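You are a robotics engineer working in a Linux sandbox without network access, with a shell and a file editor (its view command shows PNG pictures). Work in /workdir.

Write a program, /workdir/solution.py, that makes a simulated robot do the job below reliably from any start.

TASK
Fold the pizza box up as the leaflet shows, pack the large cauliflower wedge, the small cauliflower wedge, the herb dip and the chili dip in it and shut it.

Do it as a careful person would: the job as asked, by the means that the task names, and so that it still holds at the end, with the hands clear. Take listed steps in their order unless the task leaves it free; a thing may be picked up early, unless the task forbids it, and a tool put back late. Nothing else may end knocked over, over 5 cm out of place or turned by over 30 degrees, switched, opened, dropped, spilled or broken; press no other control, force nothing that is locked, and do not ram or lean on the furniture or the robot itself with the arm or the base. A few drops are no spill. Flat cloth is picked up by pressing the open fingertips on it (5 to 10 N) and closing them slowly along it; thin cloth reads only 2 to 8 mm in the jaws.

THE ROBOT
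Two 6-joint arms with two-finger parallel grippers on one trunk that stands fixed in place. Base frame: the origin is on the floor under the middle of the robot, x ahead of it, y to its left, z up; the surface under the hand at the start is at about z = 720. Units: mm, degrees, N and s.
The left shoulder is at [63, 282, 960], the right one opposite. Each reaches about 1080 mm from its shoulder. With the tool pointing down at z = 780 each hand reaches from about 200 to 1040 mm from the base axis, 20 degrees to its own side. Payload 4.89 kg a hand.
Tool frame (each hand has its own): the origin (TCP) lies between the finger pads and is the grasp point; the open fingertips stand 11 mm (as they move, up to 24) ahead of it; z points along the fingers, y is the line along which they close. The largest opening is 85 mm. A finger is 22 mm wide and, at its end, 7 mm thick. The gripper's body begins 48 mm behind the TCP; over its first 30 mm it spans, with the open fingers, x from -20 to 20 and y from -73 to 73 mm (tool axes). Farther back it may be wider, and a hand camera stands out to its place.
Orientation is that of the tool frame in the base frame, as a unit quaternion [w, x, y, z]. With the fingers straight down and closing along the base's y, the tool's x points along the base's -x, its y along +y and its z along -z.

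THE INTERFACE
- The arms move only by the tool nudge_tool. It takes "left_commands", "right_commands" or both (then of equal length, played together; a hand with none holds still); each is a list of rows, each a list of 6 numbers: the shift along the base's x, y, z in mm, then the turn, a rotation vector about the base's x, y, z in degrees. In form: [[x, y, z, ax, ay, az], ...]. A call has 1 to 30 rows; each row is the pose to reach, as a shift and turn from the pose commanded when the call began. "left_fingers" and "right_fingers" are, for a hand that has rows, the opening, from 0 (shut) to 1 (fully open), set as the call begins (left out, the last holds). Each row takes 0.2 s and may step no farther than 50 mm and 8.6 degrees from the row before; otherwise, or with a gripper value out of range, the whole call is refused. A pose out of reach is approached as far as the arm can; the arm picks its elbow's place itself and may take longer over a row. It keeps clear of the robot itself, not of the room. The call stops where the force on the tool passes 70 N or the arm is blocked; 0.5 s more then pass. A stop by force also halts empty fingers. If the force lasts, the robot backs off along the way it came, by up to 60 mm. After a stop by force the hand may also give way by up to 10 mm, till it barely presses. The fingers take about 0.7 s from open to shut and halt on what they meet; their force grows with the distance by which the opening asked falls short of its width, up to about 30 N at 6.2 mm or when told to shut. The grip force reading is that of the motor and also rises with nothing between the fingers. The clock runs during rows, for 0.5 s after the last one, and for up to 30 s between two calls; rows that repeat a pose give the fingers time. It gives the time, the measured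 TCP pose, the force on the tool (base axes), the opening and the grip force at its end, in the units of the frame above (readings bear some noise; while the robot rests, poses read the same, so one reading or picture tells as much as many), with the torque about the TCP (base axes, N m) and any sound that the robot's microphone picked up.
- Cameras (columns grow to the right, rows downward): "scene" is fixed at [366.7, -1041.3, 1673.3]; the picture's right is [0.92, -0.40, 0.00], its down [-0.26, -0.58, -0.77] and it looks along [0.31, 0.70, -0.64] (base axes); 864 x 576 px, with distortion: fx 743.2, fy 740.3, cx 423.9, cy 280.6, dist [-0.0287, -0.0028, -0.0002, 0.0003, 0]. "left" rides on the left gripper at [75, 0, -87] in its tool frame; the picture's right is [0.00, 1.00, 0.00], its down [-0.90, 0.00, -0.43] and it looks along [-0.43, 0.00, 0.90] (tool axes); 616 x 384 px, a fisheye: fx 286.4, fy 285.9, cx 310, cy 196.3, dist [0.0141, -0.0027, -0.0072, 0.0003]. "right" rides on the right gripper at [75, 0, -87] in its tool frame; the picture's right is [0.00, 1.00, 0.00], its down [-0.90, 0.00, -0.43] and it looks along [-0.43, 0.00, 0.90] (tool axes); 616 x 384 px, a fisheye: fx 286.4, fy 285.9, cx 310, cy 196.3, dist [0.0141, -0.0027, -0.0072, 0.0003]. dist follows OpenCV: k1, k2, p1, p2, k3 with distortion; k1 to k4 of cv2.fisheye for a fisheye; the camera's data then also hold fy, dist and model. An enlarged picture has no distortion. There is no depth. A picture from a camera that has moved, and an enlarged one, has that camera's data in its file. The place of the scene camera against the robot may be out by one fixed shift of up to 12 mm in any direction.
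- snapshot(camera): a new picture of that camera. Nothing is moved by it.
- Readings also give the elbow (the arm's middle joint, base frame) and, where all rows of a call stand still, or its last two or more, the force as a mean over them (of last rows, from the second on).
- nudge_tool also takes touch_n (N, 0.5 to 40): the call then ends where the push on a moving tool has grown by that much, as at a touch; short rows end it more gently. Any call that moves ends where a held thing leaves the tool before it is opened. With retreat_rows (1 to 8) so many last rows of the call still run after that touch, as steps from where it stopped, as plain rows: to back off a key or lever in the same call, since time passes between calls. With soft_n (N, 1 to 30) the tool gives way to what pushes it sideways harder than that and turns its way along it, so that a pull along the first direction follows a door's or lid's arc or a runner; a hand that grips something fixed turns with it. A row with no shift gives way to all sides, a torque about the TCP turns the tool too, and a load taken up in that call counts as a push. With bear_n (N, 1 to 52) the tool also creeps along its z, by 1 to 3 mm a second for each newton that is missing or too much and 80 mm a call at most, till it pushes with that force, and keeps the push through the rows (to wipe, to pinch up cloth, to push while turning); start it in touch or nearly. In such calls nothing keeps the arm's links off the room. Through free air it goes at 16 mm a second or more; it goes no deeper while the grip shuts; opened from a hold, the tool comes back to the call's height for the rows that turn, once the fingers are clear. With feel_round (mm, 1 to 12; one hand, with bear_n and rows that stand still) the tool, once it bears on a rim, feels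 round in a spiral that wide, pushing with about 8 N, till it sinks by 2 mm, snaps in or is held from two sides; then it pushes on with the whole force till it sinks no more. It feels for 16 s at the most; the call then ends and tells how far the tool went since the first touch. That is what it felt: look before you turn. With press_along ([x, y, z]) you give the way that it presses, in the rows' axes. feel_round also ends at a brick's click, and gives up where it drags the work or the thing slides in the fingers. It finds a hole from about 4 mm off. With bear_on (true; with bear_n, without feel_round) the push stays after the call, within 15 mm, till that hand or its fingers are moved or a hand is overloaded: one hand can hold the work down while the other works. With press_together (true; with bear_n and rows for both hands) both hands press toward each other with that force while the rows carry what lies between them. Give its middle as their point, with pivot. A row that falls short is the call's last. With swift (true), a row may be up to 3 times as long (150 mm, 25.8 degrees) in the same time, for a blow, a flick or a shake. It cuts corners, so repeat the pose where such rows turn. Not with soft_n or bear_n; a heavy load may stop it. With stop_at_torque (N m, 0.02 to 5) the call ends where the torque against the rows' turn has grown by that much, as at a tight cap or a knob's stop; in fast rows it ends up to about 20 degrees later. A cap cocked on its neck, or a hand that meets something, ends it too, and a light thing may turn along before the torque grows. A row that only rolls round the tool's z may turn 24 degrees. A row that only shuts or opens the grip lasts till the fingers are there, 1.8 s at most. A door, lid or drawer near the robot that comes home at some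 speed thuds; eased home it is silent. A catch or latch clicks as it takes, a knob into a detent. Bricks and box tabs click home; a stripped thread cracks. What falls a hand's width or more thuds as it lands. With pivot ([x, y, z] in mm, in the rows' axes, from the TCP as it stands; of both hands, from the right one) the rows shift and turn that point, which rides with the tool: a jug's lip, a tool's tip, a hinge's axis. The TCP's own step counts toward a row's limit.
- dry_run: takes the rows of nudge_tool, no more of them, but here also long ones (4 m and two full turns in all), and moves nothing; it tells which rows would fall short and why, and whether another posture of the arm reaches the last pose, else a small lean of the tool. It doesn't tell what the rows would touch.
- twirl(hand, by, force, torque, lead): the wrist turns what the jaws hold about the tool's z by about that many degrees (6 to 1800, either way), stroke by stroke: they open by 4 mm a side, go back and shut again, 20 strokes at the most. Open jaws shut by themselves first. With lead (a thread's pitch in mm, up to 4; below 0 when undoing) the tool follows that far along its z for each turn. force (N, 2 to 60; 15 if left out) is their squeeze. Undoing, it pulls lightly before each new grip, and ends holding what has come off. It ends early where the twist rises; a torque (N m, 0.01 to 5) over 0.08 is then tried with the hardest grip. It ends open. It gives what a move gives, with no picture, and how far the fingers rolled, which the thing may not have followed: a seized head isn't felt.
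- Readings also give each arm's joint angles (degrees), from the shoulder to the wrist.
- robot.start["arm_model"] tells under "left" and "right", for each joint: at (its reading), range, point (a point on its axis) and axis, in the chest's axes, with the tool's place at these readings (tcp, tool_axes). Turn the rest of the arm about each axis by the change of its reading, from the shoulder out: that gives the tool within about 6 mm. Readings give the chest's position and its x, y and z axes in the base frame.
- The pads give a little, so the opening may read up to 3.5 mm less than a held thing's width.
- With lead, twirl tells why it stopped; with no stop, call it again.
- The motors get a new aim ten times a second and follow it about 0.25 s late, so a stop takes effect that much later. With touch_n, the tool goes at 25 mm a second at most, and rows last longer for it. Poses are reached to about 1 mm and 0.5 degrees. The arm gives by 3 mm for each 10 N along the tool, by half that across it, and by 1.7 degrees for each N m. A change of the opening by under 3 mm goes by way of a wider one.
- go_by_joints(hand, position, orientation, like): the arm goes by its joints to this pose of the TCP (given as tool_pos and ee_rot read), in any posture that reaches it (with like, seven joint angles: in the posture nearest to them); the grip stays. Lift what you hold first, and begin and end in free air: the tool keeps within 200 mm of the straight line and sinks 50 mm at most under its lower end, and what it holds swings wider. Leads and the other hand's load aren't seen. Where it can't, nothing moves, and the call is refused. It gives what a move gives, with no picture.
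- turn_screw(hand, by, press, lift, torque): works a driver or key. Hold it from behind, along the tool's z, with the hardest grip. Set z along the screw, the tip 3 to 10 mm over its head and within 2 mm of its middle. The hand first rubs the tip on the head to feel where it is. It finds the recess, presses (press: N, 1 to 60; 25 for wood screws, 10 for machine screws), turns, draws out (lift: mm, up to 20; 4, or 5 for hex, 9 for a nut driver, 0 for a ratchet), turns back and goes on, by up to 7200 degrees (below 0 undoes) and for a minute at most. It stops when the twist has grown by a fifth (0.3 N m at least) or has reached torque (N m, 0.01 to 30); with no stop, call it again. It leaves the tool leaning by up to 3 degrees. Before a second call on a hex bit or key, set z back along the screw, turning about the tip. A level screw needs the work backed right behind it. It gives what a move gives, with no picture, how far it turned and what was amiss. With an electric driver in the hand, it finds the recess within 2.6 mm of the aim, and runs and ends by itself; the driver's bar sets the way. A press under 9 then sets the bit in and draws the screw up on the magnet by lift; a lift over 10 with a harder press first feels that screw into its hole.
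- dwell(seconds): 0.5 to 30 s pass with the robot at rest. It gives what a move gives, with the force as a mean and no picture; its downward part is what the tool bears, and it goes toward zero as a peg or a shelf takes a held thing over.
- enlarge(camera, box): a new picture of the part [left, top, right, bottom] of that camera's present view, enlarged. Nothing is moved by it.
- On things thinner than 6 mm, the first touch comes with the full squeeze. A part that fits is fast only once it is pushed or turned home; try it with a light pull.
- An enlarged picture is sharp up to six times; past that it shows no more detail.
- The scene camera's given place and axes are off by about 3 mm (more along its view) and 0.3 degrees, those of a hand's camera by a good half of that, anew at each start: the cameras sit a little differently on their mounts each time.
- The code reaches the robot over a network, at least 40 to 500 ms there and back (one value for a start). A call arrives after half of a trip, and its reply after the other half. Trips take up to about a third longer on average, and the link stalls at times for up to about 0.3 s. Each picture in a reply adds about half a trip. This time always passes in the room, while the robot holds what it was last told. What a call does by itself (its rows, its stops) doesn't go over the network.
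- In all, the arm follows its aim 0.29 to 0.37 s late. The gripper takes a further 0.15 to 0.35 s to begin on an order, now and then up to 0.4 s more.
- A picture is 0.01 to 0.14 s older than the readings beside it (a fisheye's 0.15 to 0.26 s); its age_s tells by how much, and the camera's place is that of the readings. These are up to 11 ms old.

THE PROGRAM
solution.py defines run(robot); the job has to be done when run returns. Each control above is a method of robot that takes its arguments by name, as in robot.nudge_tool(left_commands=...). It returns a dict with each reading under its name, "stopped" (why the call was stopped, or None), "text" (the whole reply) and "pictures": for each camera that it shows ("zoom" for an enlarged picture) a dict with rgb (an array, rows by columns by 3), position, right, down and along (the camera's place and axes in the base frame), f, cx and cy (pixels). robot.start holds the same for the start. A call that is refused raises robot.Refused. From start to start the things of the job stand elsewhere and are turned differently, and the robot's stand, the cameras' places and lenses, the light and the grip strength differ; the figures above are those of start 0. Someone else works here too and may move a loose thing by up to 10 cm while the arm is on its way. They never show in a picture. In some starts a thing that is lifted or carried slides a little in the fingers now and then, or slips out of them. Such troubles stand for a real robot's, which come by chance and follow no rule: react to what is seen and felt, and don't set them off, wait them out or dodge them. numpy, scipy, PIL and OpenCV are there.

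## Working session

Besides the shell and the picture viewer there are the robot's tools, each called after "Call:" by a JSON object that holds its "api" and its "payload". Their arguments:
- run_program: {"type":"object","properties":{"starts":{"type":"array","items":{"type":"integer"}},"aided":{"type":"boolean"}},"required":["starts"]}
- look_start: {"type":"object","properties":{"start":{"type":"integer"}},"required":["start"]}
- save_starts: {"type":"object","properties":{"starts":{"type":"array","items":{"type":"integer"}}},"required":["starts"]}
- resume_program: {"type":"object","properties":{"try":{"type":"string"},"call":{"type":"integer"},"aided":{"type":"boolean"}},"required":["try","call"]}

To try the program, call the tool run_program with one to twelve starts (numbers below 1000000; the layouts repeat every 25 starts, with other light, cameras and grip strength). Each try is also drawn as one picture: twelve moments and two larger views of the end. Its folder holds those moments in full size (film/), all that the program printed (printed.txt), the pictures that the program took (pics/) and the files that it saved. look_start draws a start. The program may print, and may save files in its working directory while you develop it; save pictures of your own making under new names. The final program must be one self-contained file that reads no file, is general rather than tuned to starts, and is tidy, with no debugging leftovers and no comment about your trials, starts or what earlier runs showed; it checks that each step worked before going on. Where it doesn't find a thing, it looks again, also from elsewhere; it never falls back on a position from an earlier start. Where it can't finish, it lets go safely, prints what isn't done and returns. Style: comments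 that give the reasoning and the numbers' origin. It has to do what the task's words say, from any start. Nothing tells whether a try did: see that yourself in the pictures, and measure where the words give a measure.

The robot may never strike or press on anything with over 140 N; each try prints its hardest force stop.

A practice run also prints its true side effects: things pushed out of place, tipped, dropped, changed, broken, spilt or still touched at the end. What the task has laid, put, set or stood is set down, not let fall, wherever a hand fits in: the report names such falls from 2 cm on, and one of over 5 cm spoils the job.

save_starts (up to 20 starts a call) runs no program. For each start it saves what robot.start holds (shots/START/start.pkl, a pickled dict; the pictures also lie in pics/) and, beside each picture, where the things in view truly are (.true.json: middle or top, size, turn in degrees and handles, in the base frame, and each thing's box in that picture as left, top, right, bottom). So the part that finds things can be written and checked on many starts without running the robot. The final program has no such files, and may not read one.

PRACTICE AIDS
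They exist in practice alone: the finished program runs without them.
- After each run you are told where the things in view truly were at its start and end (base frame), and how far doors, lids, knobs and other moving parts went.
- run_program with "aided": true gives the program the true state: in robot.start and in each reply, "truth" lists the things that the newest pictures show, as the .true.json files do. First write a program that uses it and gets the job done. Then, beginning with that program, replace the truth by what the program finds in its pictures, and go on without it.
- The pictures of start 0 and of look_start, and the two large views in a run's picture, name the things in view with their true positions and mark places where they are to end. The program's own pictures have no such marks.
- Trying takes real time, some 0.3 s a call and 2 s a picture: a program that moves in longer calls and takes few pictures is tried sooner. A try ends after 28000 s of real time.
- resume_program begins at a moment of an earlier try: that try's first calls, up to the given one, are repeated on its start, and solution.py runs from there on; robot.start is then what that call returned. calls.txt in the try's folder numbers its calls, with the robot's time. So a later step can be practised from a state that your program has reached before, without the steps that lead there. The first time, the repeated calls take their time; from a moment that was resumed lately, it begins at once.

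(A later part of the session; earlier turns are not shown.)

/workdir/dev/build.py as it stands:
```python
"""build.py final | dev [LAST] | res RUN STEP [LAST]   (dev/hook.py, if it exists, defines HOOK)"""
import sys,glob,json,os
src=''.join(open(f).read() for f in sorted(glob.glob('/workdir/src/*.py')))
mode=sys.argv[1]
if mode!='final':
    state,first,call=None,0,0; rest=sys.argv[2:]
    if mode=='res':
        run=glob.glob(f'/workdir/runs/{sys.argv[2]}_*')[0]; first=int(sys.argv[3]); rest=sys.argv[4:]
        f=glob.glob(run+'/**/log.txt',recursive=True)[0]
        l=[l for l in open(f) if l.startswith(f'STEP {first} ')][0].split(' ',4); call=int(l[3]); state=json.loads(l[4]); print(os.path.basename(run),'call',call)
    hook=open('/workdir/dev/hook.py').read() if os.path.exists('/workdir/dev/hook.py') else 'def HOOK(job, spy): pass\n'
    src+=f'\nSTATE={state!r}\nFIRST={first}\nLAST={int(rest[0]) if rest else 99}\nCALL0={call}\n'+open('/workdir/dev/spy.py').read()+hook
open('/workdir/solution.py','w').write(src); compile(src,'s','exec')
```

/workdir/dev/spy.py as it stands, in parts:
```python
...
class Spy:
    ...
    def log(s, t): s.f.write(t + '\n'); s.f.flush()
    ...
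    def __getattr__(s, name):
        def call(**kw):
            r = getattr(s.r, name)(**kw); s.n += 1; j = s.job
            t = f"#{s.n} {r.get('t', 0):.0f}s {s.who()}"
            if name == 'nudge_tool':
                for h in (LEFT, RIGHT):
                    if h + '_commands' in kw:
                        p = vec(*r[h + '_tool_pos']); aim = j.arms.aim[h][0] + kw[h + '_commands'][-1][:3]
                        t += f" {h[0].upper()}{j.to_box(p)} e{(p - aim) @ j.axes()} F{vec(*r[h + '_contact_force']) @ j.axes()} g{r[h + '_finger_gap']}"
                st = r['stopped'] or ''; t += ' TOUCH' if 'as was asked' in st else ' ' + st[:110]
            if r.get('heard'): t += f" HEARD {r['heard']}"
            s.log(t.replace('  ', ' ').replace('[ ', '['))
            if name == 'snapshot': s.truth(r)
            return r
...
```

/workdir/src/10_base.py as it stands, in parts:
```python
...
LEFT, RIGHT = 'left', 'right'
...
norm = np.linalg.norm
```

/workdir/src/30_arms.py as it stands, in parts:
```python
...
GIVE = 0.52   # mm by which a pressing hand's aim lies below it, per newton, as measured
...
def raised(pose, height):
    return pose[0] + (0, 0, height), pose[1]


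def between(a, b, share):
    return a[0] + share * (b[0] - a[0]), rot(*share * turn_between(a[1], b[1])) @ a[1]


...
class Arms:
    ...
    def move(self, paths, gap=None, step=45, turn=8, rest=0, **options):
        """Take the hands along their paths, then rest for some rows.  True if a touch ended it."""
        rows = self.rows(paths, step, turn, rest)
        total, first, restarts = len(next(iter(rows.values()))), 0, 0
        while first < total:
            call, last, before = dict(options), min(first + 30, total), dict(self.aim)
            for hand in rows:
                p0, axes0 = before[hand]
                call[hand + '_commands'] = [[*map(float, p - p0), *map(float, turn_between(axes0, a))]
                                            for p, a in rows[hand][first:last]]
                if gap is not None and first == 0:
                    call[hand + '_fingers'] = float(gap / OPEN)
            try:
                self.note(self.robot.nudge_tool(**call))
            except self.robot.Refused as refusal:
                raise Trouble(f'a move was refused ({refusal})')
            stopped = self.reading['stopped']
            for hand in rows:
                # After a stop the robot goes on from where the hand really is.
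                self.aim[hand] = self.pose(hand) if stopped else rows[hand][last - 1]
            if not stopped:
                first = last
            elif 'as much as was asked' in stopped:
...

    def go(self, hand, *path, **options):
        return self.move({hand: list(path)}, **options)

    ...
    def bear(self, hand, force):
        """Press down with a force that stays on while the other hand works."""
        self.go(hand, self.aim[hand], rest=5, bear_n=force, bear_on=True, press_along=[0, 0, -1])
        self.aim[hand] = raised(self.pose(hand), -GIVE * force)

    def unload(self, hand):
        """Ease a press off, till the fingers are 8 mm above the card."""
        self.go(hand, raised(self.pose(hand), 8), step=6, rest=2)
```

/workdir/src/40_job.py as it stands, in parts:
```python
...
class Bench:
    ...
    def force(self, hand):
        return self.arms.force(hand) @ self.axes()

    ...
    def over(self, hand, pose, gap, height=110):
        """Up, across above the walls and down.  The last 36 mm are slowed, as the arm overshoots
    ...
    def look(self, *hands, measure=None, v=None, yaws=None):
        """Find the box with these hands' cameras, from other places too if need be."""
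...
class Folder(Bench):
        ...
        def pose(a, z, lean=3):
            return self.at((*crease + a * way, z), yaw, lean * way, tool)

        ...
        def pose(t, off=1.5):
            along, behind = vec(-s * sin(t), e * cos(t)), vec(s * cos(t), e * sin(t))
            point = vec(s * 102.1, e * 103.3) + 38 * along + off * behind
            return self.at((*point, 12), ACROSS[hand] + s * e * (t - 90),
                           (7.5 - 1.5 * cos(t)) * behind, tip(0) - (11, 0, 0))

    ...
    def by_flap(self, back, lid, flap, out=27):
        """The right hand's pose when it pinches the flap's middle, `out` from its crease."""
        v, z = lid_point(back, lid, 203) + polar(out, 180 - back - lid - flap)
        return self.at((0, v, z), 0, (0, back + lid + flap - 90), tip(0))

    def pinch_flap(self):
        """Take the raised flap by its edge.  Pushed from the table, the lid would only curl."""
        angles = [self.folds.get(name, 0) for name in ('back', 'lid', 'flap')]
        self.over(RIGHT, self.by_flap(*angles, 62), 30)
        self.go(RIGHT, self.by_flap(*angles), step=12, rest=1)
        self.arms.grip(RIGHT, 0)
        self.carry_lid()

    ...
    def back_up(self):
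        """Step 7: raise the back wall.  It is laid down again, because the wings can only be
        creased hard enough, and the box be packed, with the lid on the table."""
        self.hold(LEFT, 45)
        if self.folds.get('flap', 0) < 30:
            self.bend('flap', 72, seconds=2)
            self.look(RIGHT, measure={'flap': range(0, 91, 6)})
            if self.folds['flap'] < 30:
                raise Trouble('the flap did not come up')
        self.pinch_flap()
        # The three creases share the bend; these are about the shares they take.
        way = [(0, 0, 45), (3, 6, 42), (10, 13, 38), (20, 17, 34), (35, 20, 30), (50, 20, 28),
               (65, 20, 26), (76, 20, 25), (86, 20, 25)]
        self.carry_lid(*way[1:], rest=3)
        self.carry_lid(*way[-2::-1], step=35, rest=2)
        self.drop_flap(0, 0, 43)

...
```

View /workdir/runs/049_start8/film.png

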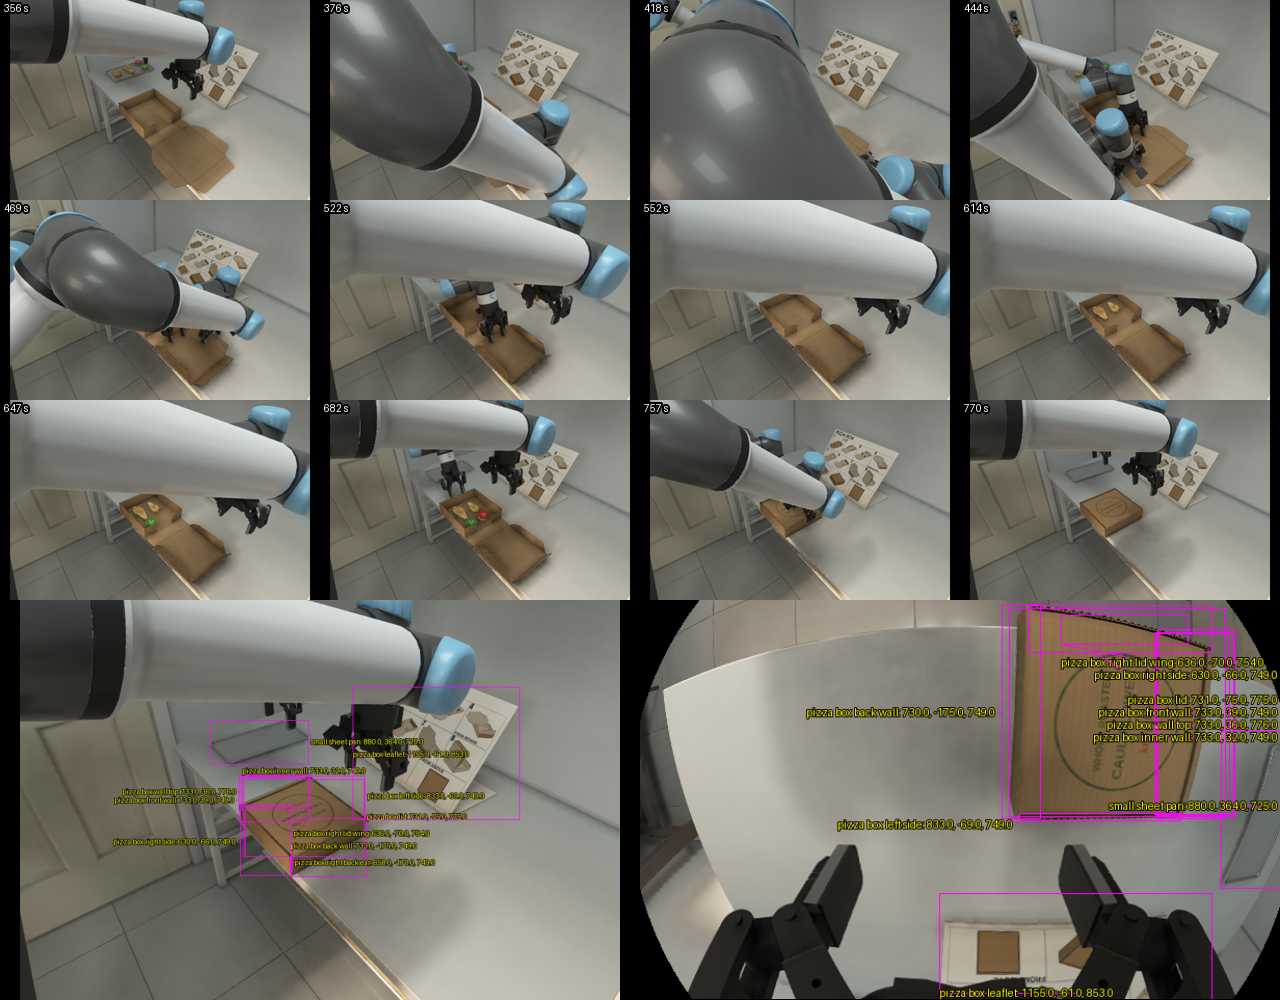

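```bash
cd /workdir; python3 - <<'E'
p='src/30_arms.py'; s=open(p).read()
old=s[s.index("        for hand in rows:\n            # The joints' play"):s.index("    def go(self")]
new='''        for hand in rows:
            # The robot takes its rows from its own aim, which stops and presses shift a little.  A
            # free hand shows that aim but for the joints' play of 2 mm, so readings are averaged.
            if norm(self.force(hand)) < 2:
                far = norm(self.pose(hand)[0] - self.aim[hand][0]) > 5
                self.aim[hand] = between(self.aim[hand], self.pose(hand), 1 if far else 0.25)
        return False

'''
s=s.replace(old,new)
s=s.replace('''        self.aim[hand] = raised(self.pose(hand), -GIVE * force)
''','''        self.aim[hand] = self.level(hand, -GIVE * force)

    def level(self, hand, height):
        """The hand's aim, shifted to a height above where the hand really is."""
        return raised(self.aim[hand], self.pose(hand)[0][2] + height - self.aim[hand][0][2])
''')
s=s.replace("self.go(hand, raised(self.pose(hand), 8), step=6, rest=2)","self.go(hand, self.level(hand, 8), step=6, rest=2)")
open(p,'w').write(s)
p='src/40_job.py'; s=open(p).read()
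s=s.replace("self.look(RIGHT, measure={'flap': range(0, 91, 6)})","self.look(RIGHT, measure={'flap': range(0, 91, 6)}, v={RIGHT: -320})")
s=s.replace("self.over(RIGHT, self.by_flap(*angles, 62), 30)","self.over(RIGHT, self.by_flap(*angles, 62), 26)")
s=s.replace("(65, 20, 26), (76, 20, 25), (86, 20, 25)]","(65, 20, 26), (78, 20, 25), (91, 20, 25)]")
open(p,'w').write(s)
p='dev/spy.py'; s=open(p).read()
s=s.replace("""            if r.get('heard')""","""            if name == 'nudge_tool' and any(w in r['text'] for w in ('short', 'reach')): t += ' TEXT ' + r['text'][:200].replace('\\n', ' ')
            if r.get('heard')""")
open(p,'w').write(s)
E
cat > dev/lg.sh <<'E'
#!/bin/bash
# lg.sh RUN [pattern]  : compact log
f=$(ls -d /workdir/runs/$1_*${START:-}/log.txt 2>/dev/null)
for x in $f; do echo "== $x"; sed -e 's/^\(STEP [0-9]* call [0-9]*\).*/\1/' -e 's/stopped in row/STOP/' -e 's/the held thing left the tool.*/lost/' $x | grep -v 'picture<' | grep -E "${2:-.}" | cut -c1-${W:-170}; done
E
chmod +x dev/lg.sh; python3 dev/build.py dev
```

```text
(no output)
```

Call:
{"api": "run_program", "payload": {"starts": [0,1,2,3], "aided": true}}

```text
start 0: the program ran to its end; ended at 798 s after 357 calls; force stops 1, the hardest at 70 N; side effects: none; picture: runs/050_start0/film.png
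truly, at the start (base frame, mm): pizza box middle [728.0, -59.0, 721.0], turned 179.0 degrees; large cauliflower wedge middle [940.0, 280.0, 734.0], turned -74.0 degrees; pizza box inside top [728.0, -61.0, 723.0], turned 179.0 degrees; small cauliflower wedge middle [1025.0, 302.0, 734.0], turned 106.0 degrees; herb dip middle [837.0, 293.0, 734.0], turned -74.0 degrees; chili dip middle [859.0, 214.0, 734.0], turned -74.0 degrees; pizza box right back ear middle [597.0, -191.0, 721.0], turned to 0.0 degrees (shut 90.0, open 0.0); pizza box right side middle [599.0, -58.0, 721.0], turned to 0.0 degrees (shut 90.0, open 0.0); pizza box right lid wing middle [606.0, -325.0, 721.0], turned to 0.0 degrees (shut 90.0, open 0.0); door lever middle [439.0, 622.0, 1021.0], turned to -0.0 degrees (shut 0.0, open 40.0); pizza box back wall middle [726.0, -193.0, 721.0], turned to -0.0 degrees (shut 90.0, open 0.0); pizza box inner wall middle [729.0, 136.0, 721.0], turned to 0.0 degrees (shut 90.0, open 0.0); pizza box right front ear middle [600.0, 75.0, 721.0], turned to -0.0 degrees (shut 90.0, open 0.0); pizza box lid middle [725.0, -322.0, 721.0], turned to 0.0 degrees (shut 90.0, open 0.0); pizza box wall top middle [729.0, 106.0, 721.0], turned to -0.0 degrees (shut 90.0, open 0.0); pizza box front wall middle [729.0, 75.0, 721.0], turned to -0.0 degrees (shut 90.0, open 0.0)
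truly, at the end (base frame, mm): pizza box wall top middle [657.0, 16.0, 776.0], turned to 94.4 degrees (shut 90.0, open 0.0); pizza box lid flap middle [657.0, 8.0, 752.0], turned to 87.1 degrees (shut 90.0, open 0.0); pizza box front wall middle [657.0, 19.0, 749.0], turned to 89.5 degrees (shut 90.0, open 0.0); pizza box inner wall middle [657.0, 12.0, 749.0], turned to 84.9 degrees (shut 90.0, open 0.0); pizza box back wall middle [658.0, -195.0, 749.0], turned to 87.7 degrees (shut 90.0, open 0.0); pizza box lid middle [657.0, -94.0, 776.0], turned to 92.7 degrees (shut 90.0, open 0.0); pizza box left lid wing middle [753.0, -90.0, 754.0], turned to 94.6 degrees (shut 90.0, open 0.0); pizza box left side middle [759.0, -87.0, 749.0], turned to 89.7 degrees (shut 90.0, open 0.0); pizza box right lid wing middle [562.0, -91.0, 754.0], turned to 93.7 degrees (shut 90.0, open 0.0); pizza box right side middle [556.0, -88.0, 749.0], turned to 89.7 degrees (shut 90.0, open 0.0); pizza box leaflet middle [1021.0, -322.0, 853.0], turned -93.0 degrees; small sheet pan middle [935.0, 277.0, 725.0], turned -74.0 degrees
truly, parts that move: pizza box right back ear turns from 90 (shut) to 0 (open) degrees: 0 at the start, -29.4 to 147 on the way, 89.5 at the end; pizza box right side turns from 90 (shut) to 0 (open) degrees: 0 at the start, 0 to 147.3 on the way, 89.7 at the end; pizza box right lid wing turns from 90 (shut) to 0 (open) degrees: 0 at the start, 0 to 159 on the way, 93.7 at the end; door lever turns from 0 (shut) to 40 (open) degrees: -0 at the start, -0 to -0 on the way, -0 at the end; pizza box back wall turns from 90 (shut) to 0 (open) degrees: -0 at the start, -2 to 90.5 on the way, 87.7 at the end; pizza box inner wall turns from 90 (shut) to 0 (open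) degrees: 0 at the start, 0 to 109.5 on the way, 84.9 at the end; pizza box right front ear turns from 90 (shut) to 0 (open) degrees: -0 at the start, -29.5 to 146.4 on the way, 89.6 at the end; pizza box lid turns from 90 (shut) to 0 (open) degrees: 0 at the start, -0.2 to 92.7 on the way, 92.7 at the end
Could not lay the blank out: stopped in row 3 (right hand): the force on the tool passed its limit at 70 N (the readings are from after the stop); the commanded pose is now the measured one.
Could not pack the chili dip: it is not in the fingers.
ok

start 1: the program ran to its end; ended at 764 s after 369 calls; force stops 1, the hardest at 70 N; side effects: none; picture: runs/050_start1/film.png
truly, at the start (base frame, mm): pizza box middle [736.0, -64.0, 721.0], turned 175.0 degrees; large cauliflower wedge middle [775.0, 293.0, 734.0], turned -76.0 degrees; pizza box inside top [736.0, -66.0, 723.0], turned 175.0 degrees; small cauliflower wedge middle [861.0, 312.0, 734.0], turned 104.0 degrees; herb dip middle [673.0, 309.0, 734.0], turned -76.0 degrees; chili dip middle [693.0, 229.0, 734.0], turned -76.0 degrees; pizza box right back ear middle [596.0, -184.0, 721.0], turned to 0.0 degrees (shut 90.0, open 0.0); pizza box back wall middle [724.0, -198.0, 721.0], turned to -0.0 degrees (shut 90.0, open 0.0); pizza box right side middle [608.0, -52.0, 721.0], turned to -0.0 degrees (shut 90.0, open 0.0); pizza box right lid wing middle [594.0, -319.0, 721.0], turned to 0.0 degrees (shut 90.0, open 0.0); pizza box lid middle [712.0, -326.0, 721.0], turned to 0.0 degrees (shut 90.0, open 0.0); pizza box left back ear middle [853.0, -208.0, 721.0], turned to 0.0 degrees (shut 90.0, open 0.0); small sheet pan middle [770.0, 291.0, 725.0], turned -76.0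 degrees; pizza box left side middle [865.0, -76.0, 721.0], turned to 0.0 degrees (shut 90.0, open 0.0); pizza box right front ear middle [620.0, 80.0, 721.0], turned to -0.0 degrees (shut 90.0, open 0.0); pizza box front wall middle [749.0, 70.0, 721.0], turned to -0.0 degrees (shut 90.0, open 0.0)
truly, at the end (base frame, mm): pizza box wall top middle [709.0, 10.0, 776.0], turned to 92.5 degrees (shut 90.0, open 0.0); pizza box lid flap middle [709.0, 2.0, 752.0], turned to 87.2 degrees (shut 90.0, open 0.0); pizza box front wall middle [709.0, 13.0, 749.0], turned to 89.5 degrees (shut 90.0, open 0.0); pizza box inner wall middle [709.0, 6.0, 749.0], turned to 86.8 degrees (shut 90.0, open 0.0); pizza box back wall middle [707.0, -201.0, 749.0], turned to 87.7 degrees (shut 90.0, open 0.0); pizza box lid middle [708.0, -101.0, 776.0], turned to 92.5 degrees (shut 90.0, open 0.0); pizza box left lid wing middle [804.0, -98.0, 754.0], turned to 93.7 degrees (shut 90.0, open 0.0); pizza box left side middle [810.0, -95.0, 749.0], turned to 89.5 degrees (shut 90.0, open 0.0); pizza box right back ear middle [635.0, -196.0, 749.0], turned to 89.5 degrees (shut 90.0, open 0.0); pizza box right lid wing middle [613.0, -96.0, 754.0], turned to 93.9 degrees (shut 90.0, open 0.0); pizza box right side middle [607.0, -92.0, 749.0], turned to 89.6 degrees (shut 90.0, open 0.0); small sheet pan middle [770.0, 291.0, 725.0], turned -76.0 degrees; pizza box leaflet middle [1075.0, -126.0, 853.0], turned -95.0 degrees
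truly, parts that move: pizza box right back ear turns from 90 (shut) to 0 (open) degrees: 0 at the start, -25 to 147.8 on the way, 89.5 at the end; pizza box back wall turns from 90 (shut) to 0 (open) degrees: -0 at the start, -3.2 to 90.5 on the way, 87.7 at the end; pizza box right side turns from 90 (shut) to 0 (open) degrees: -0 at the start, -0 to 145.3 on the way, 89.6 at the end; pizza box right lid wing turns from 90 (shut) to 0 (open) degrees: 0 at the start, 0 to 159.6 on the way, 93.9 at the end; pizza box lid turns from 90 (shut) to 0 (open) degrees: 0 at the start, -0.2 to 92.5 on the way, 92.5 at the end; pizza box left back ear turns from 90 (shut) to 0 (open) degrees: 0 at the start, -30.9 to 144.7 on the way, 89.5 at the end; pizza box left side turns from 90 (shut) to 0 (open) degrees: 0 at the start, 0 to 147.7 on the way, 89.5 at the end; pizza box right front ear turns from 90 (shut) to 0 (open) degrees: -0 at the start, -25 to 147 on the way, 89.6 at the end
Could not raise the back wall: stopped in row 5 (left hand): the force on the tool passed its limit at 70 N (the readings are from after the stop); the commanded pose is now the measured one.
Could not pack the herb dip: it has been moved.
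Could not pack the herb dip: it has been moved.
ok

start 2: the program ran to its end; ended at 739 s after 340 calls; force stops 0; side effects: none; picture: runs/050_start2/film.png
truly, at the start (base frame, mm): pizza box middle [724.0, -69.0, 721.0], turned -180.0 degrees; large cauliflower wedge middle [861.0, 253.0, 734.0], turned 82.0 degrees; pizza box inside top [724.0, -70.0, 723.0], turned -180.0 degrees; small cauliflower wedge middle [774.0, 267.0, 734.0], turned -98.0 degrees; herb dip middle [949.0, 201.0, 734.0], turned 82.0 degrees; chili dip middle [961.0, 282.0, 734.0], turned 82.0 degrees; pizza box right back ear middle [596.0, -202.0, 721.0], turned to 0.0 degrees (shut 90.0, open 0.0); door lever middle [439.0, 622.0, 1021.0], turned to -0.0 degrees (shut 0.0, open 40.0); pizza box right side middle [595.0, -70.0, 721.0], turned to 0.0 degrees (shut 90.0, open 0.0); pizza box back wall middle [725.0, -203.0, 721.0], turned to -0.0 degrees (shut 90.0, open 0.0); pizza box right lid wing middle [607.0, -336.0, 721.0], turned to 0.0 degrees (shut 90.0, open 0.0); pizza box right front ear middle [594.0, 63.0, 721.0], turned to -0.0 degrees (shut 90.0, open 0.0); pizza box lid middle [726.0, -332.0, 721.0], turned to 0.0 degrees (shut 90.0, open 0.0); pizza box front wall middle [723.0, 66.0, 721.0], turned to -0.0 degrees (shut 90.0, open 0.0); pizza box inner wall middle [723.0, 127.0, 721.0], turned to 0.0 degrees (shut 90.0, open 0.0); pizza box wall top middle [723.0, 97.0, 721.0], turned to -0.0 degrees (shut 90.0, open 0.0)
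truly, at the end (base frame, mm): pizza box wall top middle [659.0, 9.0, 776.0], turned to 94.4 degrees (shut 90.0, open 0.0); pizza box lid flap middle [659.0, 0.0, 753.0], turned to 87.4 degrees (shut 90.0, open 0.0); pizza box front wall middle [659.0, 12.0, 749.0], turned to 89.5 degrees (shut 90.0, open 0.0); pizza box inner wall middle [659.0, 5.0, 749.0], turned to 84.9 degrees (shut 90.0, open 0.0); pizza box back wall middle [658.0, -202.0, 749.0], turned to 87.7 degrees (shut 90.0, open 0.0); pizza box lid middle [659.0, -102.0, 776.0], turned to 92.4 degrees (shut 90.0, open 0.0); pizza box left side middle [760.0, -95.0, 749.0], turned to 89.7 degrees (shut 90.0, open 0.0); pizza box right lid wing middle [563.0, -98.0, 754.0], turned to 94.4 degrees (shut 90.0, open 0.0); pizza box right side middle [557.0, -94.0, 749.0], turned to 89.7 degrees (shut 90.0, open 0.0); small sheet pan middle [866.0, 254.0, 725.0], turned 82.0 degrees; pizza box leaflet middle [1080.0, -145.0, 853.0], turned -83.0 degrees
truly, parts that move: pizza box right back ear turns from 90 (shut) to 0 (open) degrees: 0 at the start, -27 to 144.4 on the way, 89.5 at the end; door lever turns from 0 (shut) to 40 (open) degrees: -0 at the start, -0 to -0 on the way, -0 at the end; pizza box right side turns from 90 (shut) to 0 (open) degrees: 0 at the start, 0 to 146 on the way, 89.7 at the end; pizza box back wall turns from 90 (shut) to 0 (open) degrees: -0 at the start, -1 to 90.5 on the way, 87.7 at the end; pizza box right lid wing turns from 90 (shut) to 0 (open) degrees: 0 at the start, 0 to 160.9 on the way, 94.4 at the end; pizza box right front ear turns from 90 (shut) to 0 (open) degrees: -0 at the start, -27 to 147.5 on the way, 89.6 at the end; pizza box lid turns from 90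 (shut) to 0 (open) degrees: 0 at the start, -0.2 to 92.4 on the way, 92.4 at the end; pizza box front wall turns from 90 (shut) to 0 (open) degrees: -0 at the start, -0.1 to 90.6 on the way, 89.5 at the end
ok

start 3: the program ran to its end; ended at 944 s after 382 calls; force stops 0; side effects: none; picture: runs/050_start3/film.png
truly, at the start (base frame, mm): pizza box middle [728.0, -89.0, 721.0], turned 177.0 degrees; large cauliflower wedge middle [822.0, 237.0, 734.0], turned -94.0 degrees; pizza box inside top [728.0, -91.0, 723.0], turned 177.0 degrees; small cauliflower wedge middle [910.0, 229.0, 734.0], turned 86.0 degrees; herb dip middle [730.0, 283.0, 734.0], turned -94.0 degrees; chili dip middle [724.0, 201.0, 734.0], turned -94.0 degrees; door lever middle [489.0, 622.0, 1021.0], turned to -0.0 degrees (shut 0.0, open 40.0); pizza box right back ear middle [593.0, -215.0, 721.0], turned to 0.0 degrees (shut 90.0, open 0.0); pizza box right side middle [599.0, -83.0, 721.0], turned to -0.0 degrees (shut 90.0, open 0.0); pizza box right lid wing middle [597.0, -350.0, 721.0], turned to 0.0 degrees (shut 90.0, open 0.0); pizza box back wall middle [722.0, -223.0, 721.0], turned to -0.0 degrees (shut 90.0, open 0.0); pizza box lid middle [716.0, -352.0, 721.0], turned to 0.0 degrees (shut 90.0, open 0.0); pizza box right front ear middle [606.0, 50.0, 721.0], turned to -0.0 degrees (shut 90.0, open 0.0); pizza box left back ear middle [851.0, -227.0, 721.0], turned to 0.0 degrees (shut 90.0, open 0.0); door middle [200.0, 622.0, 999.0], turned to 0.0 degrees (shut 0.0, open 100.0); pizza box lid flap middle [710.0, -476.0, 721.0], turned to 0.0 degrees (shut 90.0, open 0.0)
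truly, at the end (base frame, mm): pizza box middle [699.0, -121.0, 721.0], turned 180.0 degrees; large cauliflower wedge middle [663.0, -80.0, 733.0], turned -89.0 degrees; pizza box inside top [699.0, -122.0, 723.0], turned 180.0 degrees; small cauliflower wedge middle [735.0, -77.0, 733.0], turned 92.0 degrees; herb dip middle [663.0, -160.0, 733.0], turned -94.0 degrees; chili dip middle [738.0, -145.0, 733.0], turned -94.0 degrees; pizza box wall top middle [700.0, -17.0, 777.0], turned to 88.8 degrees (shut 90.0, open 0.0); pizza box front wall middle [700.0, -14.0, 749.0], turned to 89.5 degrees (shut 90.0, open 0.0); pizza box inner wall middle [700.0, -21.0, 750.0], turned to 90.4 degrees (shut 90.0, open 0.0); pizza box lid flap middle [699.0, -501.0, 738.0], turned to 46.3 degrees (shut 90.0, open 0.0); pizza box left front ear middle [772.0, -17.0, 749.0], turned to 89.6 degrees (shut 90.0, open 0.0); pizza box right front ear middle [627.0, -17.0, 749.0], turned to 89.6 degrees (shut 90.0, open 0.0); pizza box lid middle [699.0, -384.0, 722.0], turned to 0.1 degrees (shut 90.0, open 0.0); pizza box left side middle [801.0, -121.0, 749.0], turned to 89.1 degrees (shut 90.0, open 0.0); pizza box left lid wing middle [796.0, -388.0, 744.0], turned to 91.5 degrees (shut 90.0, open 0.0); pizza box right lid wing middle [604.0, -388.0, 744.0], turned to 94.5 degrees (shut 90.0, open 0.0)
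truly, parts that move: door lever turns from 0 (shut) to 40 (open) degrees: -0 at the start, -0 to -0 on the way, -0 at the end; pizza box right back ear turns from 90 (shut) to 0 (open) degrees: 0 at the start, -29.9 to 146.5 on the way, 85.9 at the end; pizza box right side turns from 90 (shut) to 0 (open) degrees: -0 at the start, -0 to 147.4 on the way, 89.5 at the end; pizza box right lid wing turns from 90 (shut) to 0 (open) degrees: 0 at the start, 0 to 159.6 on the way, 94.5 at the end; pizza box back wall turns from 90 (shut) to 0 (open) degrees: -0 at the start, -1.8 to 0.3 on the way, 0 at the end; pizza box lid turns from 90 (shut) to 0 (open) degrees: 0 at the start, -0.2 to 101.5 on the way, 0.1 at the end; pizza box right front ear turns from 90 (shut) to 0 (open) degrees: -0 at the start, -29.9 to 148 on the way, 89.6 at the end; pizza box left back ear turns from 90 (shut) to 0 (open) degrees: 0 at the start, -27.9 to 85.8 on the way, 63.6 at the end
Could not shut the box: the lid falls back on the table.
Could not shut the box: the flap is not in the fingers.
Could not shut the box: the flap is not in the fingers.
FAILED shut the box
```

```bash
cd /workdir; START=start3 dev/lg.sh 050 'SEEN|TRUE|STEP|ear<|carry_lid|pinch' | awk '/STEP 6/{exit}1' | sed 's/large c.*//' | tail -75
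```

```text
      TRUE box [704.0, -114.0, 721.0] -1 tilt 0 | 
      SEEN  [ 703.6 -116.1   -0.7] [421 483] 
      TRUE box [704.0, -114.0, 721.0] -1 tilt 0 | 
      TRUE box [704.0, -114.0, 721.0] -1 tilt 0 | 
      SEEN  [ 703.4 -116.3   -0.7] [369 483] 
      TRUE box [704.0, -114.0, 721.0] -1 tilt 0 | 
      TRUE box [704.0, -114.0, 721.0] -1 tilt 0 | 
      SEEN  [ 702.2 -111.8   -0.6] [444 465] 
STEP 1 call 46
#50 96s bear<hold<sides L[2.2 53.7 24.3] e[2.  0.2 -1.2] F[-6.6 2.5 39.3] g58.4 
      TRUE box [704.0, -114.0, 721.0] -1 tilt 0 | 
      SEEN  [ 704.6 -114.3   -0.6] [204 222] 
      TRUE box [706.0, -114.0, 721.0] 0 tilt 0 | RBE=-13.5 RFE=-13.5 RS=87.0
      SEEN  [ 706.4 -114.4   -0.4] [217 237] ear--=-14 ear-+=-14 side-=88
      TRUE box [705.0, -114.0, 721.0] -1 tilt 0 | LBE=-12.6 LFE=-12.6 LS=87.0
      SEEN  [ 705.3 -114.8   -1. ] [214 234] ear--=-14 ear-+=-14 side-=88 ear+-=-14 ear++=-13 side+=87
STEP 2 call 77
#78 173s over<ear<ears R[-145.2 -141.1  33.5] e[0.3 0.2 -0.8] F[0.6 -0.8 -0.1] g0.2 
#79 180s ear<ears R[-68.4 -79.5 34.2] e[0. 0. 0.6] F[-0.9 -0.4 0.1] g0.2 
#80 187s wait<ear<ears
#81 190s ear<ears R[-64.7 -119.9  33.8] e[-0.  0.1 -0.1] F[0.1 0.1 -1. ] g0.2 
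#82 193s ear<ears R[-132.1 -70.4 108.3] e[-1.1 -0.4 -0.2] F[-0.4 -0. -0.7] g0.2 
#83 194s over<ear<ears R[-131.9 -70.7 109.7] e[-0.6 -0.6 -0.3] F[-0.5 0.2 -0.3] g0.2 
#84 198s over<ear<ears R[141.4 -139.7 110.4] e[-4.1 1.6 76.1] F[-0.8 0.2 0.4] g0.2 TEXT t: 197.9 left_tool_pos: [707.5, -61.4, 744.1] left_ee_rot: [0.155, 0.694, 0.686, -
#85 202s ear<ears R[120.7 -138.3  43. ] e[52.3 -58.8  9.4] F[0.8 -0.5 -0.4] g0.2 TEXT t: 201.8 left_tool_pos: [707.6, -61.4, 744.1] left_ee_rot: [0.155, 0.694, 0.686, -0.
#86 209s wait<ear<ears
#87 214s ear<ears R[63.9 -121.2  35.2] e[-0.7 -1.1 1.3] F[0.3 -0.3 -0.4] g0.2 
#88 218s ear<ears R[131. -70.4 109. ] e[-0. -0.4 0.5] F[0.6 0. -0.3] g0.2 
      TRUE box [705.0, -114.0, 721.0] -1 tilt 0 | LBE=63.7 RBE=86.3
      SEEN  [ 706.4 -114.7   -1. ] [223 242] ear--=87 ear-+=-14 side-=88 ear+-=87 ear++=-13 side+=88
#98 242s bear<hold<ears R[0.5 -48.7 24.1] e[0.7 -0.4 -1.3] F[-5.  0.8 41.7] g58.4 
      TRUE box [705.0, -114.0, 721.0] -1 tilt 0 | 
      SEEN  [ 706.2 -114.9   -0.8] [192 229] ear-+=-14 side-=89 ear++=-13 side+=88
#101 249s over<ear<ears L[-145.4 142.  33.6] e[0.1 0.7 -0.7] F[-1.2 0.1 0.3] g0.1 
#102 256s ear<ears L[-69.  79.2 33.6] e[-0.6 -0.3 0. ] F[-0.4 1.5 0.2] g0.1 
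#103 263s wait<ear<ears
#104 266s ear<ears L[-64.6 120.2 33.8] e[0.  0.1 -0.1] F[0.8 -0.7 -0.5] g0.1 
#105 269s ear<ears L[-131.4  69.6 108.3] e[-0.4 -0.4 -0.2] F[0.6 0.7 0. ] g0.1 
#106 270s over<ear<ears L[-131.3  69.4 109.7] e[-0.2 -0.5 -0.3] F[0. -0.5 0.4] g0.1 
#107 275s over<ear<ears L[145.6 141.1 34.8] e[0.1 -0.2 0.5] F[0.5 -0.2 -0.3] g0.1 
#108 282s ear<ears L[68.4 79.4 33.7] e[-0. -0.1 0.1] F[-0.8 0.2 -0.2] g0.1 
#109 288s wait<ear<ears
#110 291s ear<ears L[64.9 119.9 33.8] e[0.2 -0.2 -0.1] F[0.8 0.9 0.1] g0.1 
#111 295s ear<ears L[130.7 70.1 108.5] e[-0.3 0.1 -0. ] F[0.9 0.7 0. ] g0.1 
      TRUE box [706.0, -114.0, 721.0] -1 tilt 0 | LFE=87.3 RFE=87.0
      SEEN  [ 706.7 -114.9   -0.8] [203 238] ear-+=87 side-=89 ear++=87 side+=88
STEP 3 call 114
      TRUE box [707.0, -115.0, 721.0] -1 tilt 0 | FW=39.2 IW=10.0 WT=5.1
      SEEN  [ 707.1 -116.3   -0.8] [193 233] side-=89 side+=88 front=36 inner=12
#147 383s bear<front_lock<front R[-66.1 97.4 83.4] e[0.1 -0. -1.1] F[-4.3 -2.4 22.2] g0.0 HEARD click, click
#149 388s bear<front_lock<front R[-65.8 98.  82.1] e[0.4 0.6 10.1] F[-5.1 -3.4 33.9] g0.0 
      TRUE box [708.0, -115.0, 722.0] -1 tilt 0 | FW=89.5 IW=84.4 LFE=89.6 LS=89.8 RFE=89.6 WT=94.8
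      TRUE box [708.0, -115.0, 722.0] -1 tilt 0 | 
      SEEN  [ 708.5 -114.5   -0.9] [516 530] front=90
STEP 4 call 155
#159 414s bear<hold<back_up L[1. 53.3 23.7] e[1.2 -0.2 -1.9] F[-7.4 0.8 40.7] g59.3 
      TRUE box [708.0, -115.0, 721.0] -1 tilt 0 | RS=89.8
      SEEN  [ 708.6 -114.8   -0.9] [213 225] 
      TRUE box [709.0, -114.0, 721.0] -1 tilt 0 | 
      SEEN  [ 709.9 -113.4   -0.9] [250 268] flap=37
#174 448s over<pinch_flap<back_up R[ 0.8 -432.4  53. ] e[0.8 0.4 -0. ] F[-0.2 -0.4 0.5] g26.4 
#175 450s pinch_flap<back_up R[ 0.2 -404.6  32.8] e[0.2 0.2 0.9] F[-0.5 0.3 -0.1] g26.4 
#176 453s grip<pinch_flap<back_up R[ 0.7 -404.9  32.6] e[0.6 -0.1 0.4] F[2.6 -2.6 -0.2] g2.8 
#177 458s carry_lid<back_up R[0.7  2.3 281.9] e[0.7 -1.3 0.8] F[3. -4.9 -6.8] g2.8 
#178 463s carry_lid<back_up R[ 1. -403.6  39.7] e[1. -3.3 2.5] F[1.6 -2.3 0.3] g3.2 
STEP 5 call 180
#187 485s bear<hold<lid_parts L[ 1.6 -188.5  24.1] e[1.5 -0.8 -1.4] F[-6.4 5. 38.8] g59.5 
      TRUE box [709.0, -115.0, 722.0] -1 tilt 0 | BW=-1.7 IW=90.1 LS=89.1 Ld=1.4 LF=34.2
      SEEN  [ 711.1 -115.6   -1.1] [205 292] flap=33
      TRUE box [710.0, -116.0, 722.0] -1 tilt 0 | RLW=94.8
      SEEN  [ 710.7 -115.9   -0.8] [213 291] flap=33 wing-=97
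      TRUE box [710.0, -116.0, 722.0] -1 tilt 0 | LLW=94.3
      SEEN  [ 711.8 -115.8   -1. ] [217 292] flap=29 wing-=97 wing+=96
      TRUE box [711.0, -116.0, 722.0] -1 tilt 0 | LF=60.7
      SEEN  [ 712. -116.   -1.] [214 297] flap=60 wing-=97 wing+=96
```

View /workdir/runs/050_start3/film.png

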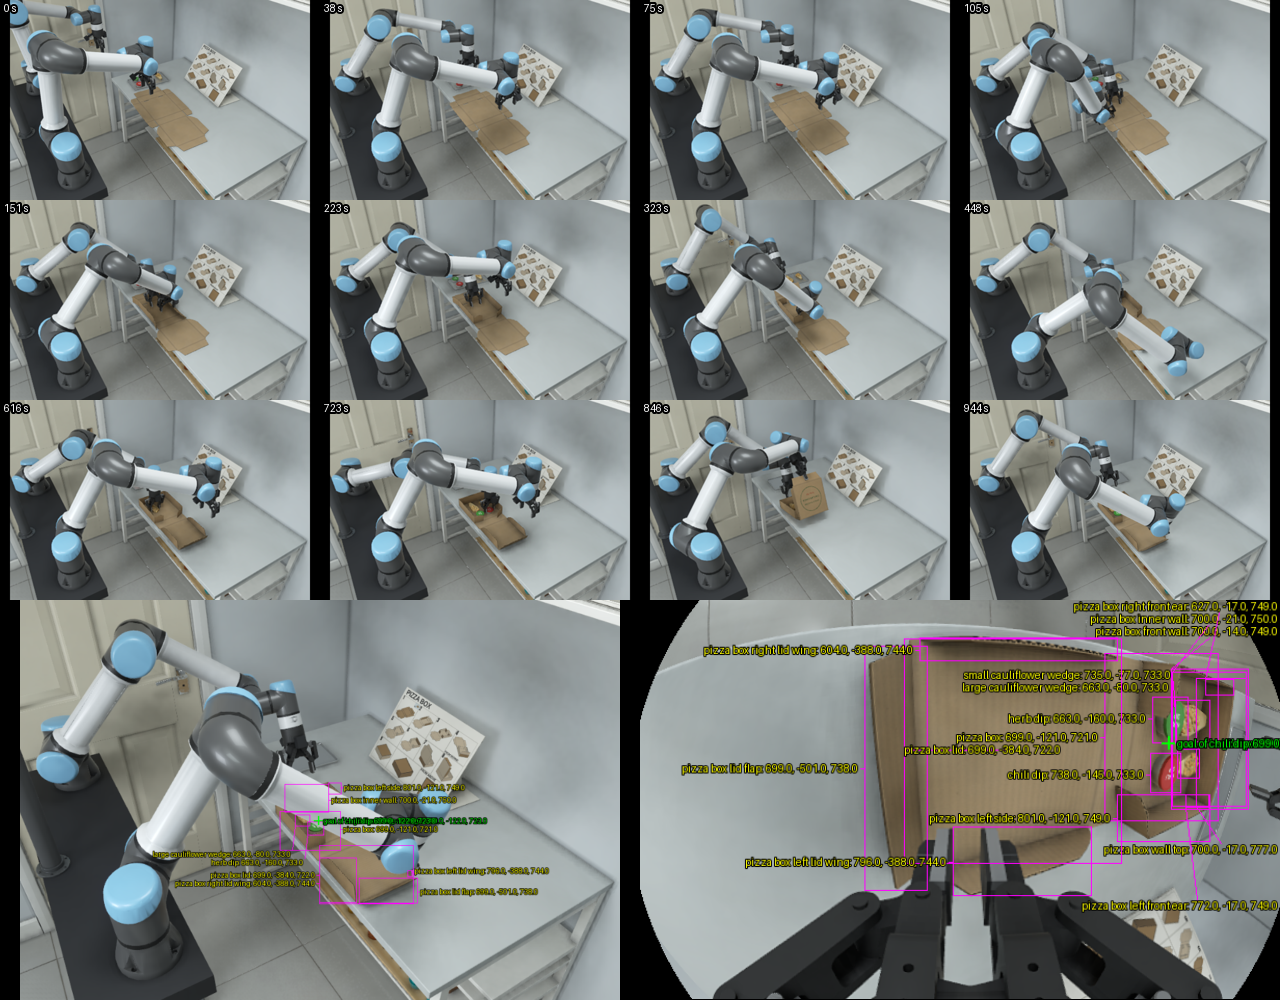

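```bash
cd /workdir; grep -c TEXT runs/050_*/log.txt; grep -h TEXT runs/050_*/log.txt | cut -c1-120; for s in 0 1; do START=start$s W=150 dev/lg.sh 050 | grep -B7 -A3 'passed its' | sed 's/large c.*//'; done;  START=start0 W=200 dev/lg.sh 050 | awk '/STEP 9/{p=1} /STEP 10/{p=0} p' | head -24; START=start1 W=200 dev/lg.sh 050 | awk '/STEP 8/{p=1} /STEP 9/{p=0} p' | head -30
python3 - <<'E'
p='/workdir/dev/spy.py'; s=open(p).read()
s=s.replace("r['text'][:200].replace('\\n', ' ')","' '.join(l for l in r['text'].split('\\n') if 'short' in l or 'reach' in l)[:400] + str([k for k in r if not k.startswith(('left', 'right', 'chest'))]) + str(r['left_joint angles']) + str(r['right_joint angles'])")
open(p,'w').write(s)
p='/workdir/dev/build.py'; s=open(p).read()
s=s.replace("glob.glob(f'/workdir/runs/{sys.argv[2]}_*')[0]","glob.glob(f'/workdir/runs/{sys.argv[2]}' + ('' if '_' in sys.argv[2] else '_*'))[0]")
open(p,'w').write(s)
E
python3 dev/build.py res 050_start3 2 2
```

```text
runs/050_start0/log.txt:0
runs/050_start1/log.txt:0
runs/050_start2/log.txt:0
runs/050_start3/log.txt:3
#84 198s over<ear<ears R[141.4 -139.7 110.4] e[-4.1 1.6 76.1] F[-0.8 0.2 0.4] g0.2 TEXT t: 197.9 left_tool_pos: [707.5, 
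#85 202s ear<ears R[120.7 -138.3  43. ] e[52.3 -58.8  9.4] F[0.8 -0.5 -0.4] g0.2 TEXT t: 201.8 left_tool_pos: [707.6, -6
#225 588s look<pack L[50.3 -23. 232.5] e[-2.7 -3. -2.5] F[0.3 0. 0.1] g85.2 TEXT t: 588.1 left_tool_pos: [761.9, -139.9,
      SEEN  [705.8 -94.5  -1.1] [213 231] 
#163 355s over<lift_edge<bend R[-0.7 -376.4  21.9] e[-0.7 -0.8 -1.4] F[0.4 -0.1 -0.3] g84.7 
#164 356s feel<lift_edge<bend R[-1. -376.1  13.1] e[-0.9 -0.3 8.2] F[-0.5 1.4 1.9] g84.7 TOUCH
#165 357s lift_edge<bend<back_up R[-1.4 -370.  12.9] e[-1.2 -1.2 0.8] F[-0.5 -2.2 2.9] g85.3 
#166 358s lift_edge<bend<back_up R[-1.2 -368.6  13.1] e[-1. -1.3 1. ] F[-0.4 -1.3 1.1] g85.3 
#167 360s lift_edge<bend<back_up R[-1. -368.3  13. ] e[-0.6 -2.2 0.6] F[-1.2 -4.5 1.2] g85.3 
#168 361s lift_edge<bend<back_up R[-1. -368.2  12.9] e[-0.6 -3.6 0.5] F[-1.4 -8.8 0.5] g85.3 
#169 363s lift_edge<bend<back_up R[ 2.1 -363.5  31.7] e[2.1 -13.4 -10.1] F[-0.5 -1.1 -0.4] g84.9 STOP 5 (left hand): the force on the tool passed its 
#170 365s grip<let_go L[2.4 57.1 25.8] e[-0.4 -0.  0. ] F[-0.4 0.3 0.3] g66.7 
#171 367s unload<rise<let_go L[1.8 55.9 31.3] e[-0.9 -1.1 -2.5] F[-1. -0.2 0.1] g66.7 
#172 368s rise<let_go L[2.4 54.7 121.5] e[-0. -2.1 1.5] F[-0.3 -0.2 0.9] g66.7 R[ 0.1 -365.5 120. ] e[-2.1 -1.9 0. ] F[-0.9 0.8 -0.1] g84.9 
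STEP 9 call 292
#293 663s survey<pack L[131.4 411.6 250.3] e[1.4 1.6 0.3] F[1.5 0.6 0.7] g85.2 
      TRUE box [655.0, -91.0, 721.0] 0 tilt 0 | 
      SPOT chili d [860.9 212.8   0. ]
#295 666s over<pick<pack L[204.4 300.3 123.9] e[-1.7 -1.4 0.5] F[0.6 0.4 -0.1] g85.2 
#296 667s wait<pick<pack
      TRUE box [655.0, -91.0, 721.0] 0 tilt 0 | 
      SPOT chili d [859.9 212.8   0. ]
#298 670s pick<pack L[204.7 300.2 58.8] e[-0.4 -1.5 -0.6] F[0.  0.6 -0.1] g66.3 
#299 672s pick<pack L[205.1 302.2 32.6] e[-0.  0.5 -0.8] F[-0.7 -0.2 0.1] g66.3 
#300 674s grip<pick<pack L[205.1 302.3 32.5] e[-0.  0.4 -0.7] F[0.3 -0. -0.1] g40.3 
#301 676s grip<let_go L[205.1 302.3 32.5] e[-0.  0.3 -0.5] F[-0.3 0.3 0.7] g52.6 
#302 677s rise<let_go L[206.6 302.9 120.9] e[1.5 0.8 0.9] F[-0.3 -0.3 -0.5] g52.6 
#303 679s survey<pack L[130.7 411.7 249.2] e[0.7 1.7 -0.8] F[0.3 -0.  1.3] g85.2 
      TRUE box [655.0, -91.0, 721.0] 0 tilt 0 |  chili d([891.0, 262.0, 734.0], -74.0, 0)
      SPOT chili d [891.5 260.6   0. ]
#305 682s over<pick<pack L[237.2 349.5 121.7] e[0.4 0.1 -1.7] F[-0. -0.1 -0.2] g85.2 
#306 683s wait<pick<pack
      TRUE box [655.0, -91.0, 721.0] 0 tilt 0 | 
      SPOT chili d [890.5 260.6   0. ]
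#308 686s pick<pack L[235.4 349.2 60. ] e[-0.4 -0.2 0.6] F[-0.5 0.5 0.7] g66.5 
#309 688s pick<pack L[235.1 348.7 33.4] e[-0.7 -0.7 -0. ] F[-1.  1.1 -0.1] g66.5 
#310 690s grip<pick<pack L[235.1 348.7 33.7] e[-0.5 -0.6 0.3] F[1.4 -0.6 0.6] g51.4 
#311 696s pack L[34. -57.4 110.3] e[-2. -1.4 -0.4] F[-0.4 0.2 -0.1] g51.4 
STEP 8 call 277
#278 592s survey<pack L[129.5 412.1 251.4] e[-0.5 2.1 1.4] F[-0.6 -0.7 0.1] g84.6 
      TRUE box [711.0, -91.0, 721.0] -1 tilt 0 | 
      SPOT herb di [671.8 308.6   0. ]
      SPOT chili d [691.3 228.9   0. ]
#280 595s over<pick<pack L[-51.5 398.5 126.3] e[-2.8 1.5 2.9] F[0.1 0.1 0.4] g84.6 
#281 596s wait<pick<pack
      TRUE box [711.0, -91.0, 721.0] -1 tilt 0 | 
      SPOT herb di None
#283 598s survey<pack L[132.5 410.4 251.7] e[2.5 0.4 1.7] F[-0.6 0.5 -0.8] g84.6 
      TRUE box [711.0, -91.0, 721.0] -1 tilt 0 | 
      SPOT herb di [671.8 308.6   0. ]
      SPOT chili d [691.3 227.    0. ]
#285 601s over<pick<pack L[-47.4 395.8 121.5] e[1.3 -1.2 -1.9] F[-0.3 0.3 -0.1] g84.6 
#286 602s wait<pick<pack
      TRUE box [711.0, -91.0, 721.0] -1 tilt 0 | 
      SPOT herb di None
#288 604s survey<pack L[129.8 408.5 249.3] e[-0.2 -1.5 -0.7] F[-0.8 0.4 0.1] g84.6 
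      TRUE box [711.0, -91.0, 721.0] -1 tilt 0 | 
      SPOT herb di [671.8 308.6   0. ]
      SPOT chili d [691.3 227.    0. ]
#290 606s over<pick<pack L[-48.9 394.6 123.3] e[-0.2 -2.4 -0.1] F[-0.7 0.2 -0.5] g84.6 
#291 608s wait<pick<pack
      TRUE box [711.0, -91.0, 721.0] -1 tilt 0 | 
      SPOT herb di [672.8 307.6   0. ]
#293 610s pick<pack L[-48.1 397.2 59.1] e[-0.5 1.2 -0.3] F[-0.8 0.3 0.4] g66.1 
#294 612s pick<pack L[-48.2 396.  33.7] e[-0.5 -0.  0.3] F[-0.9 0.1 -0.8] g66.1 
#295 614s grip<pick<pack L[-48.1 396.  34.1] e[-0.3 -0.  0.6] F[0.1 -0.5 1.3] g51.2 
#296 620s pack L[-34.3 -58.3 110.8] e[1.7 1.7 -0.3] F[0.1 0. -0.4] g51.2 
      TRUE box [711.0, -91.0, 721.0] -1 tilt 0 |  herb di([675.0, -146.0, 811.0], -76.0, 0)
050_start3 call 77
```

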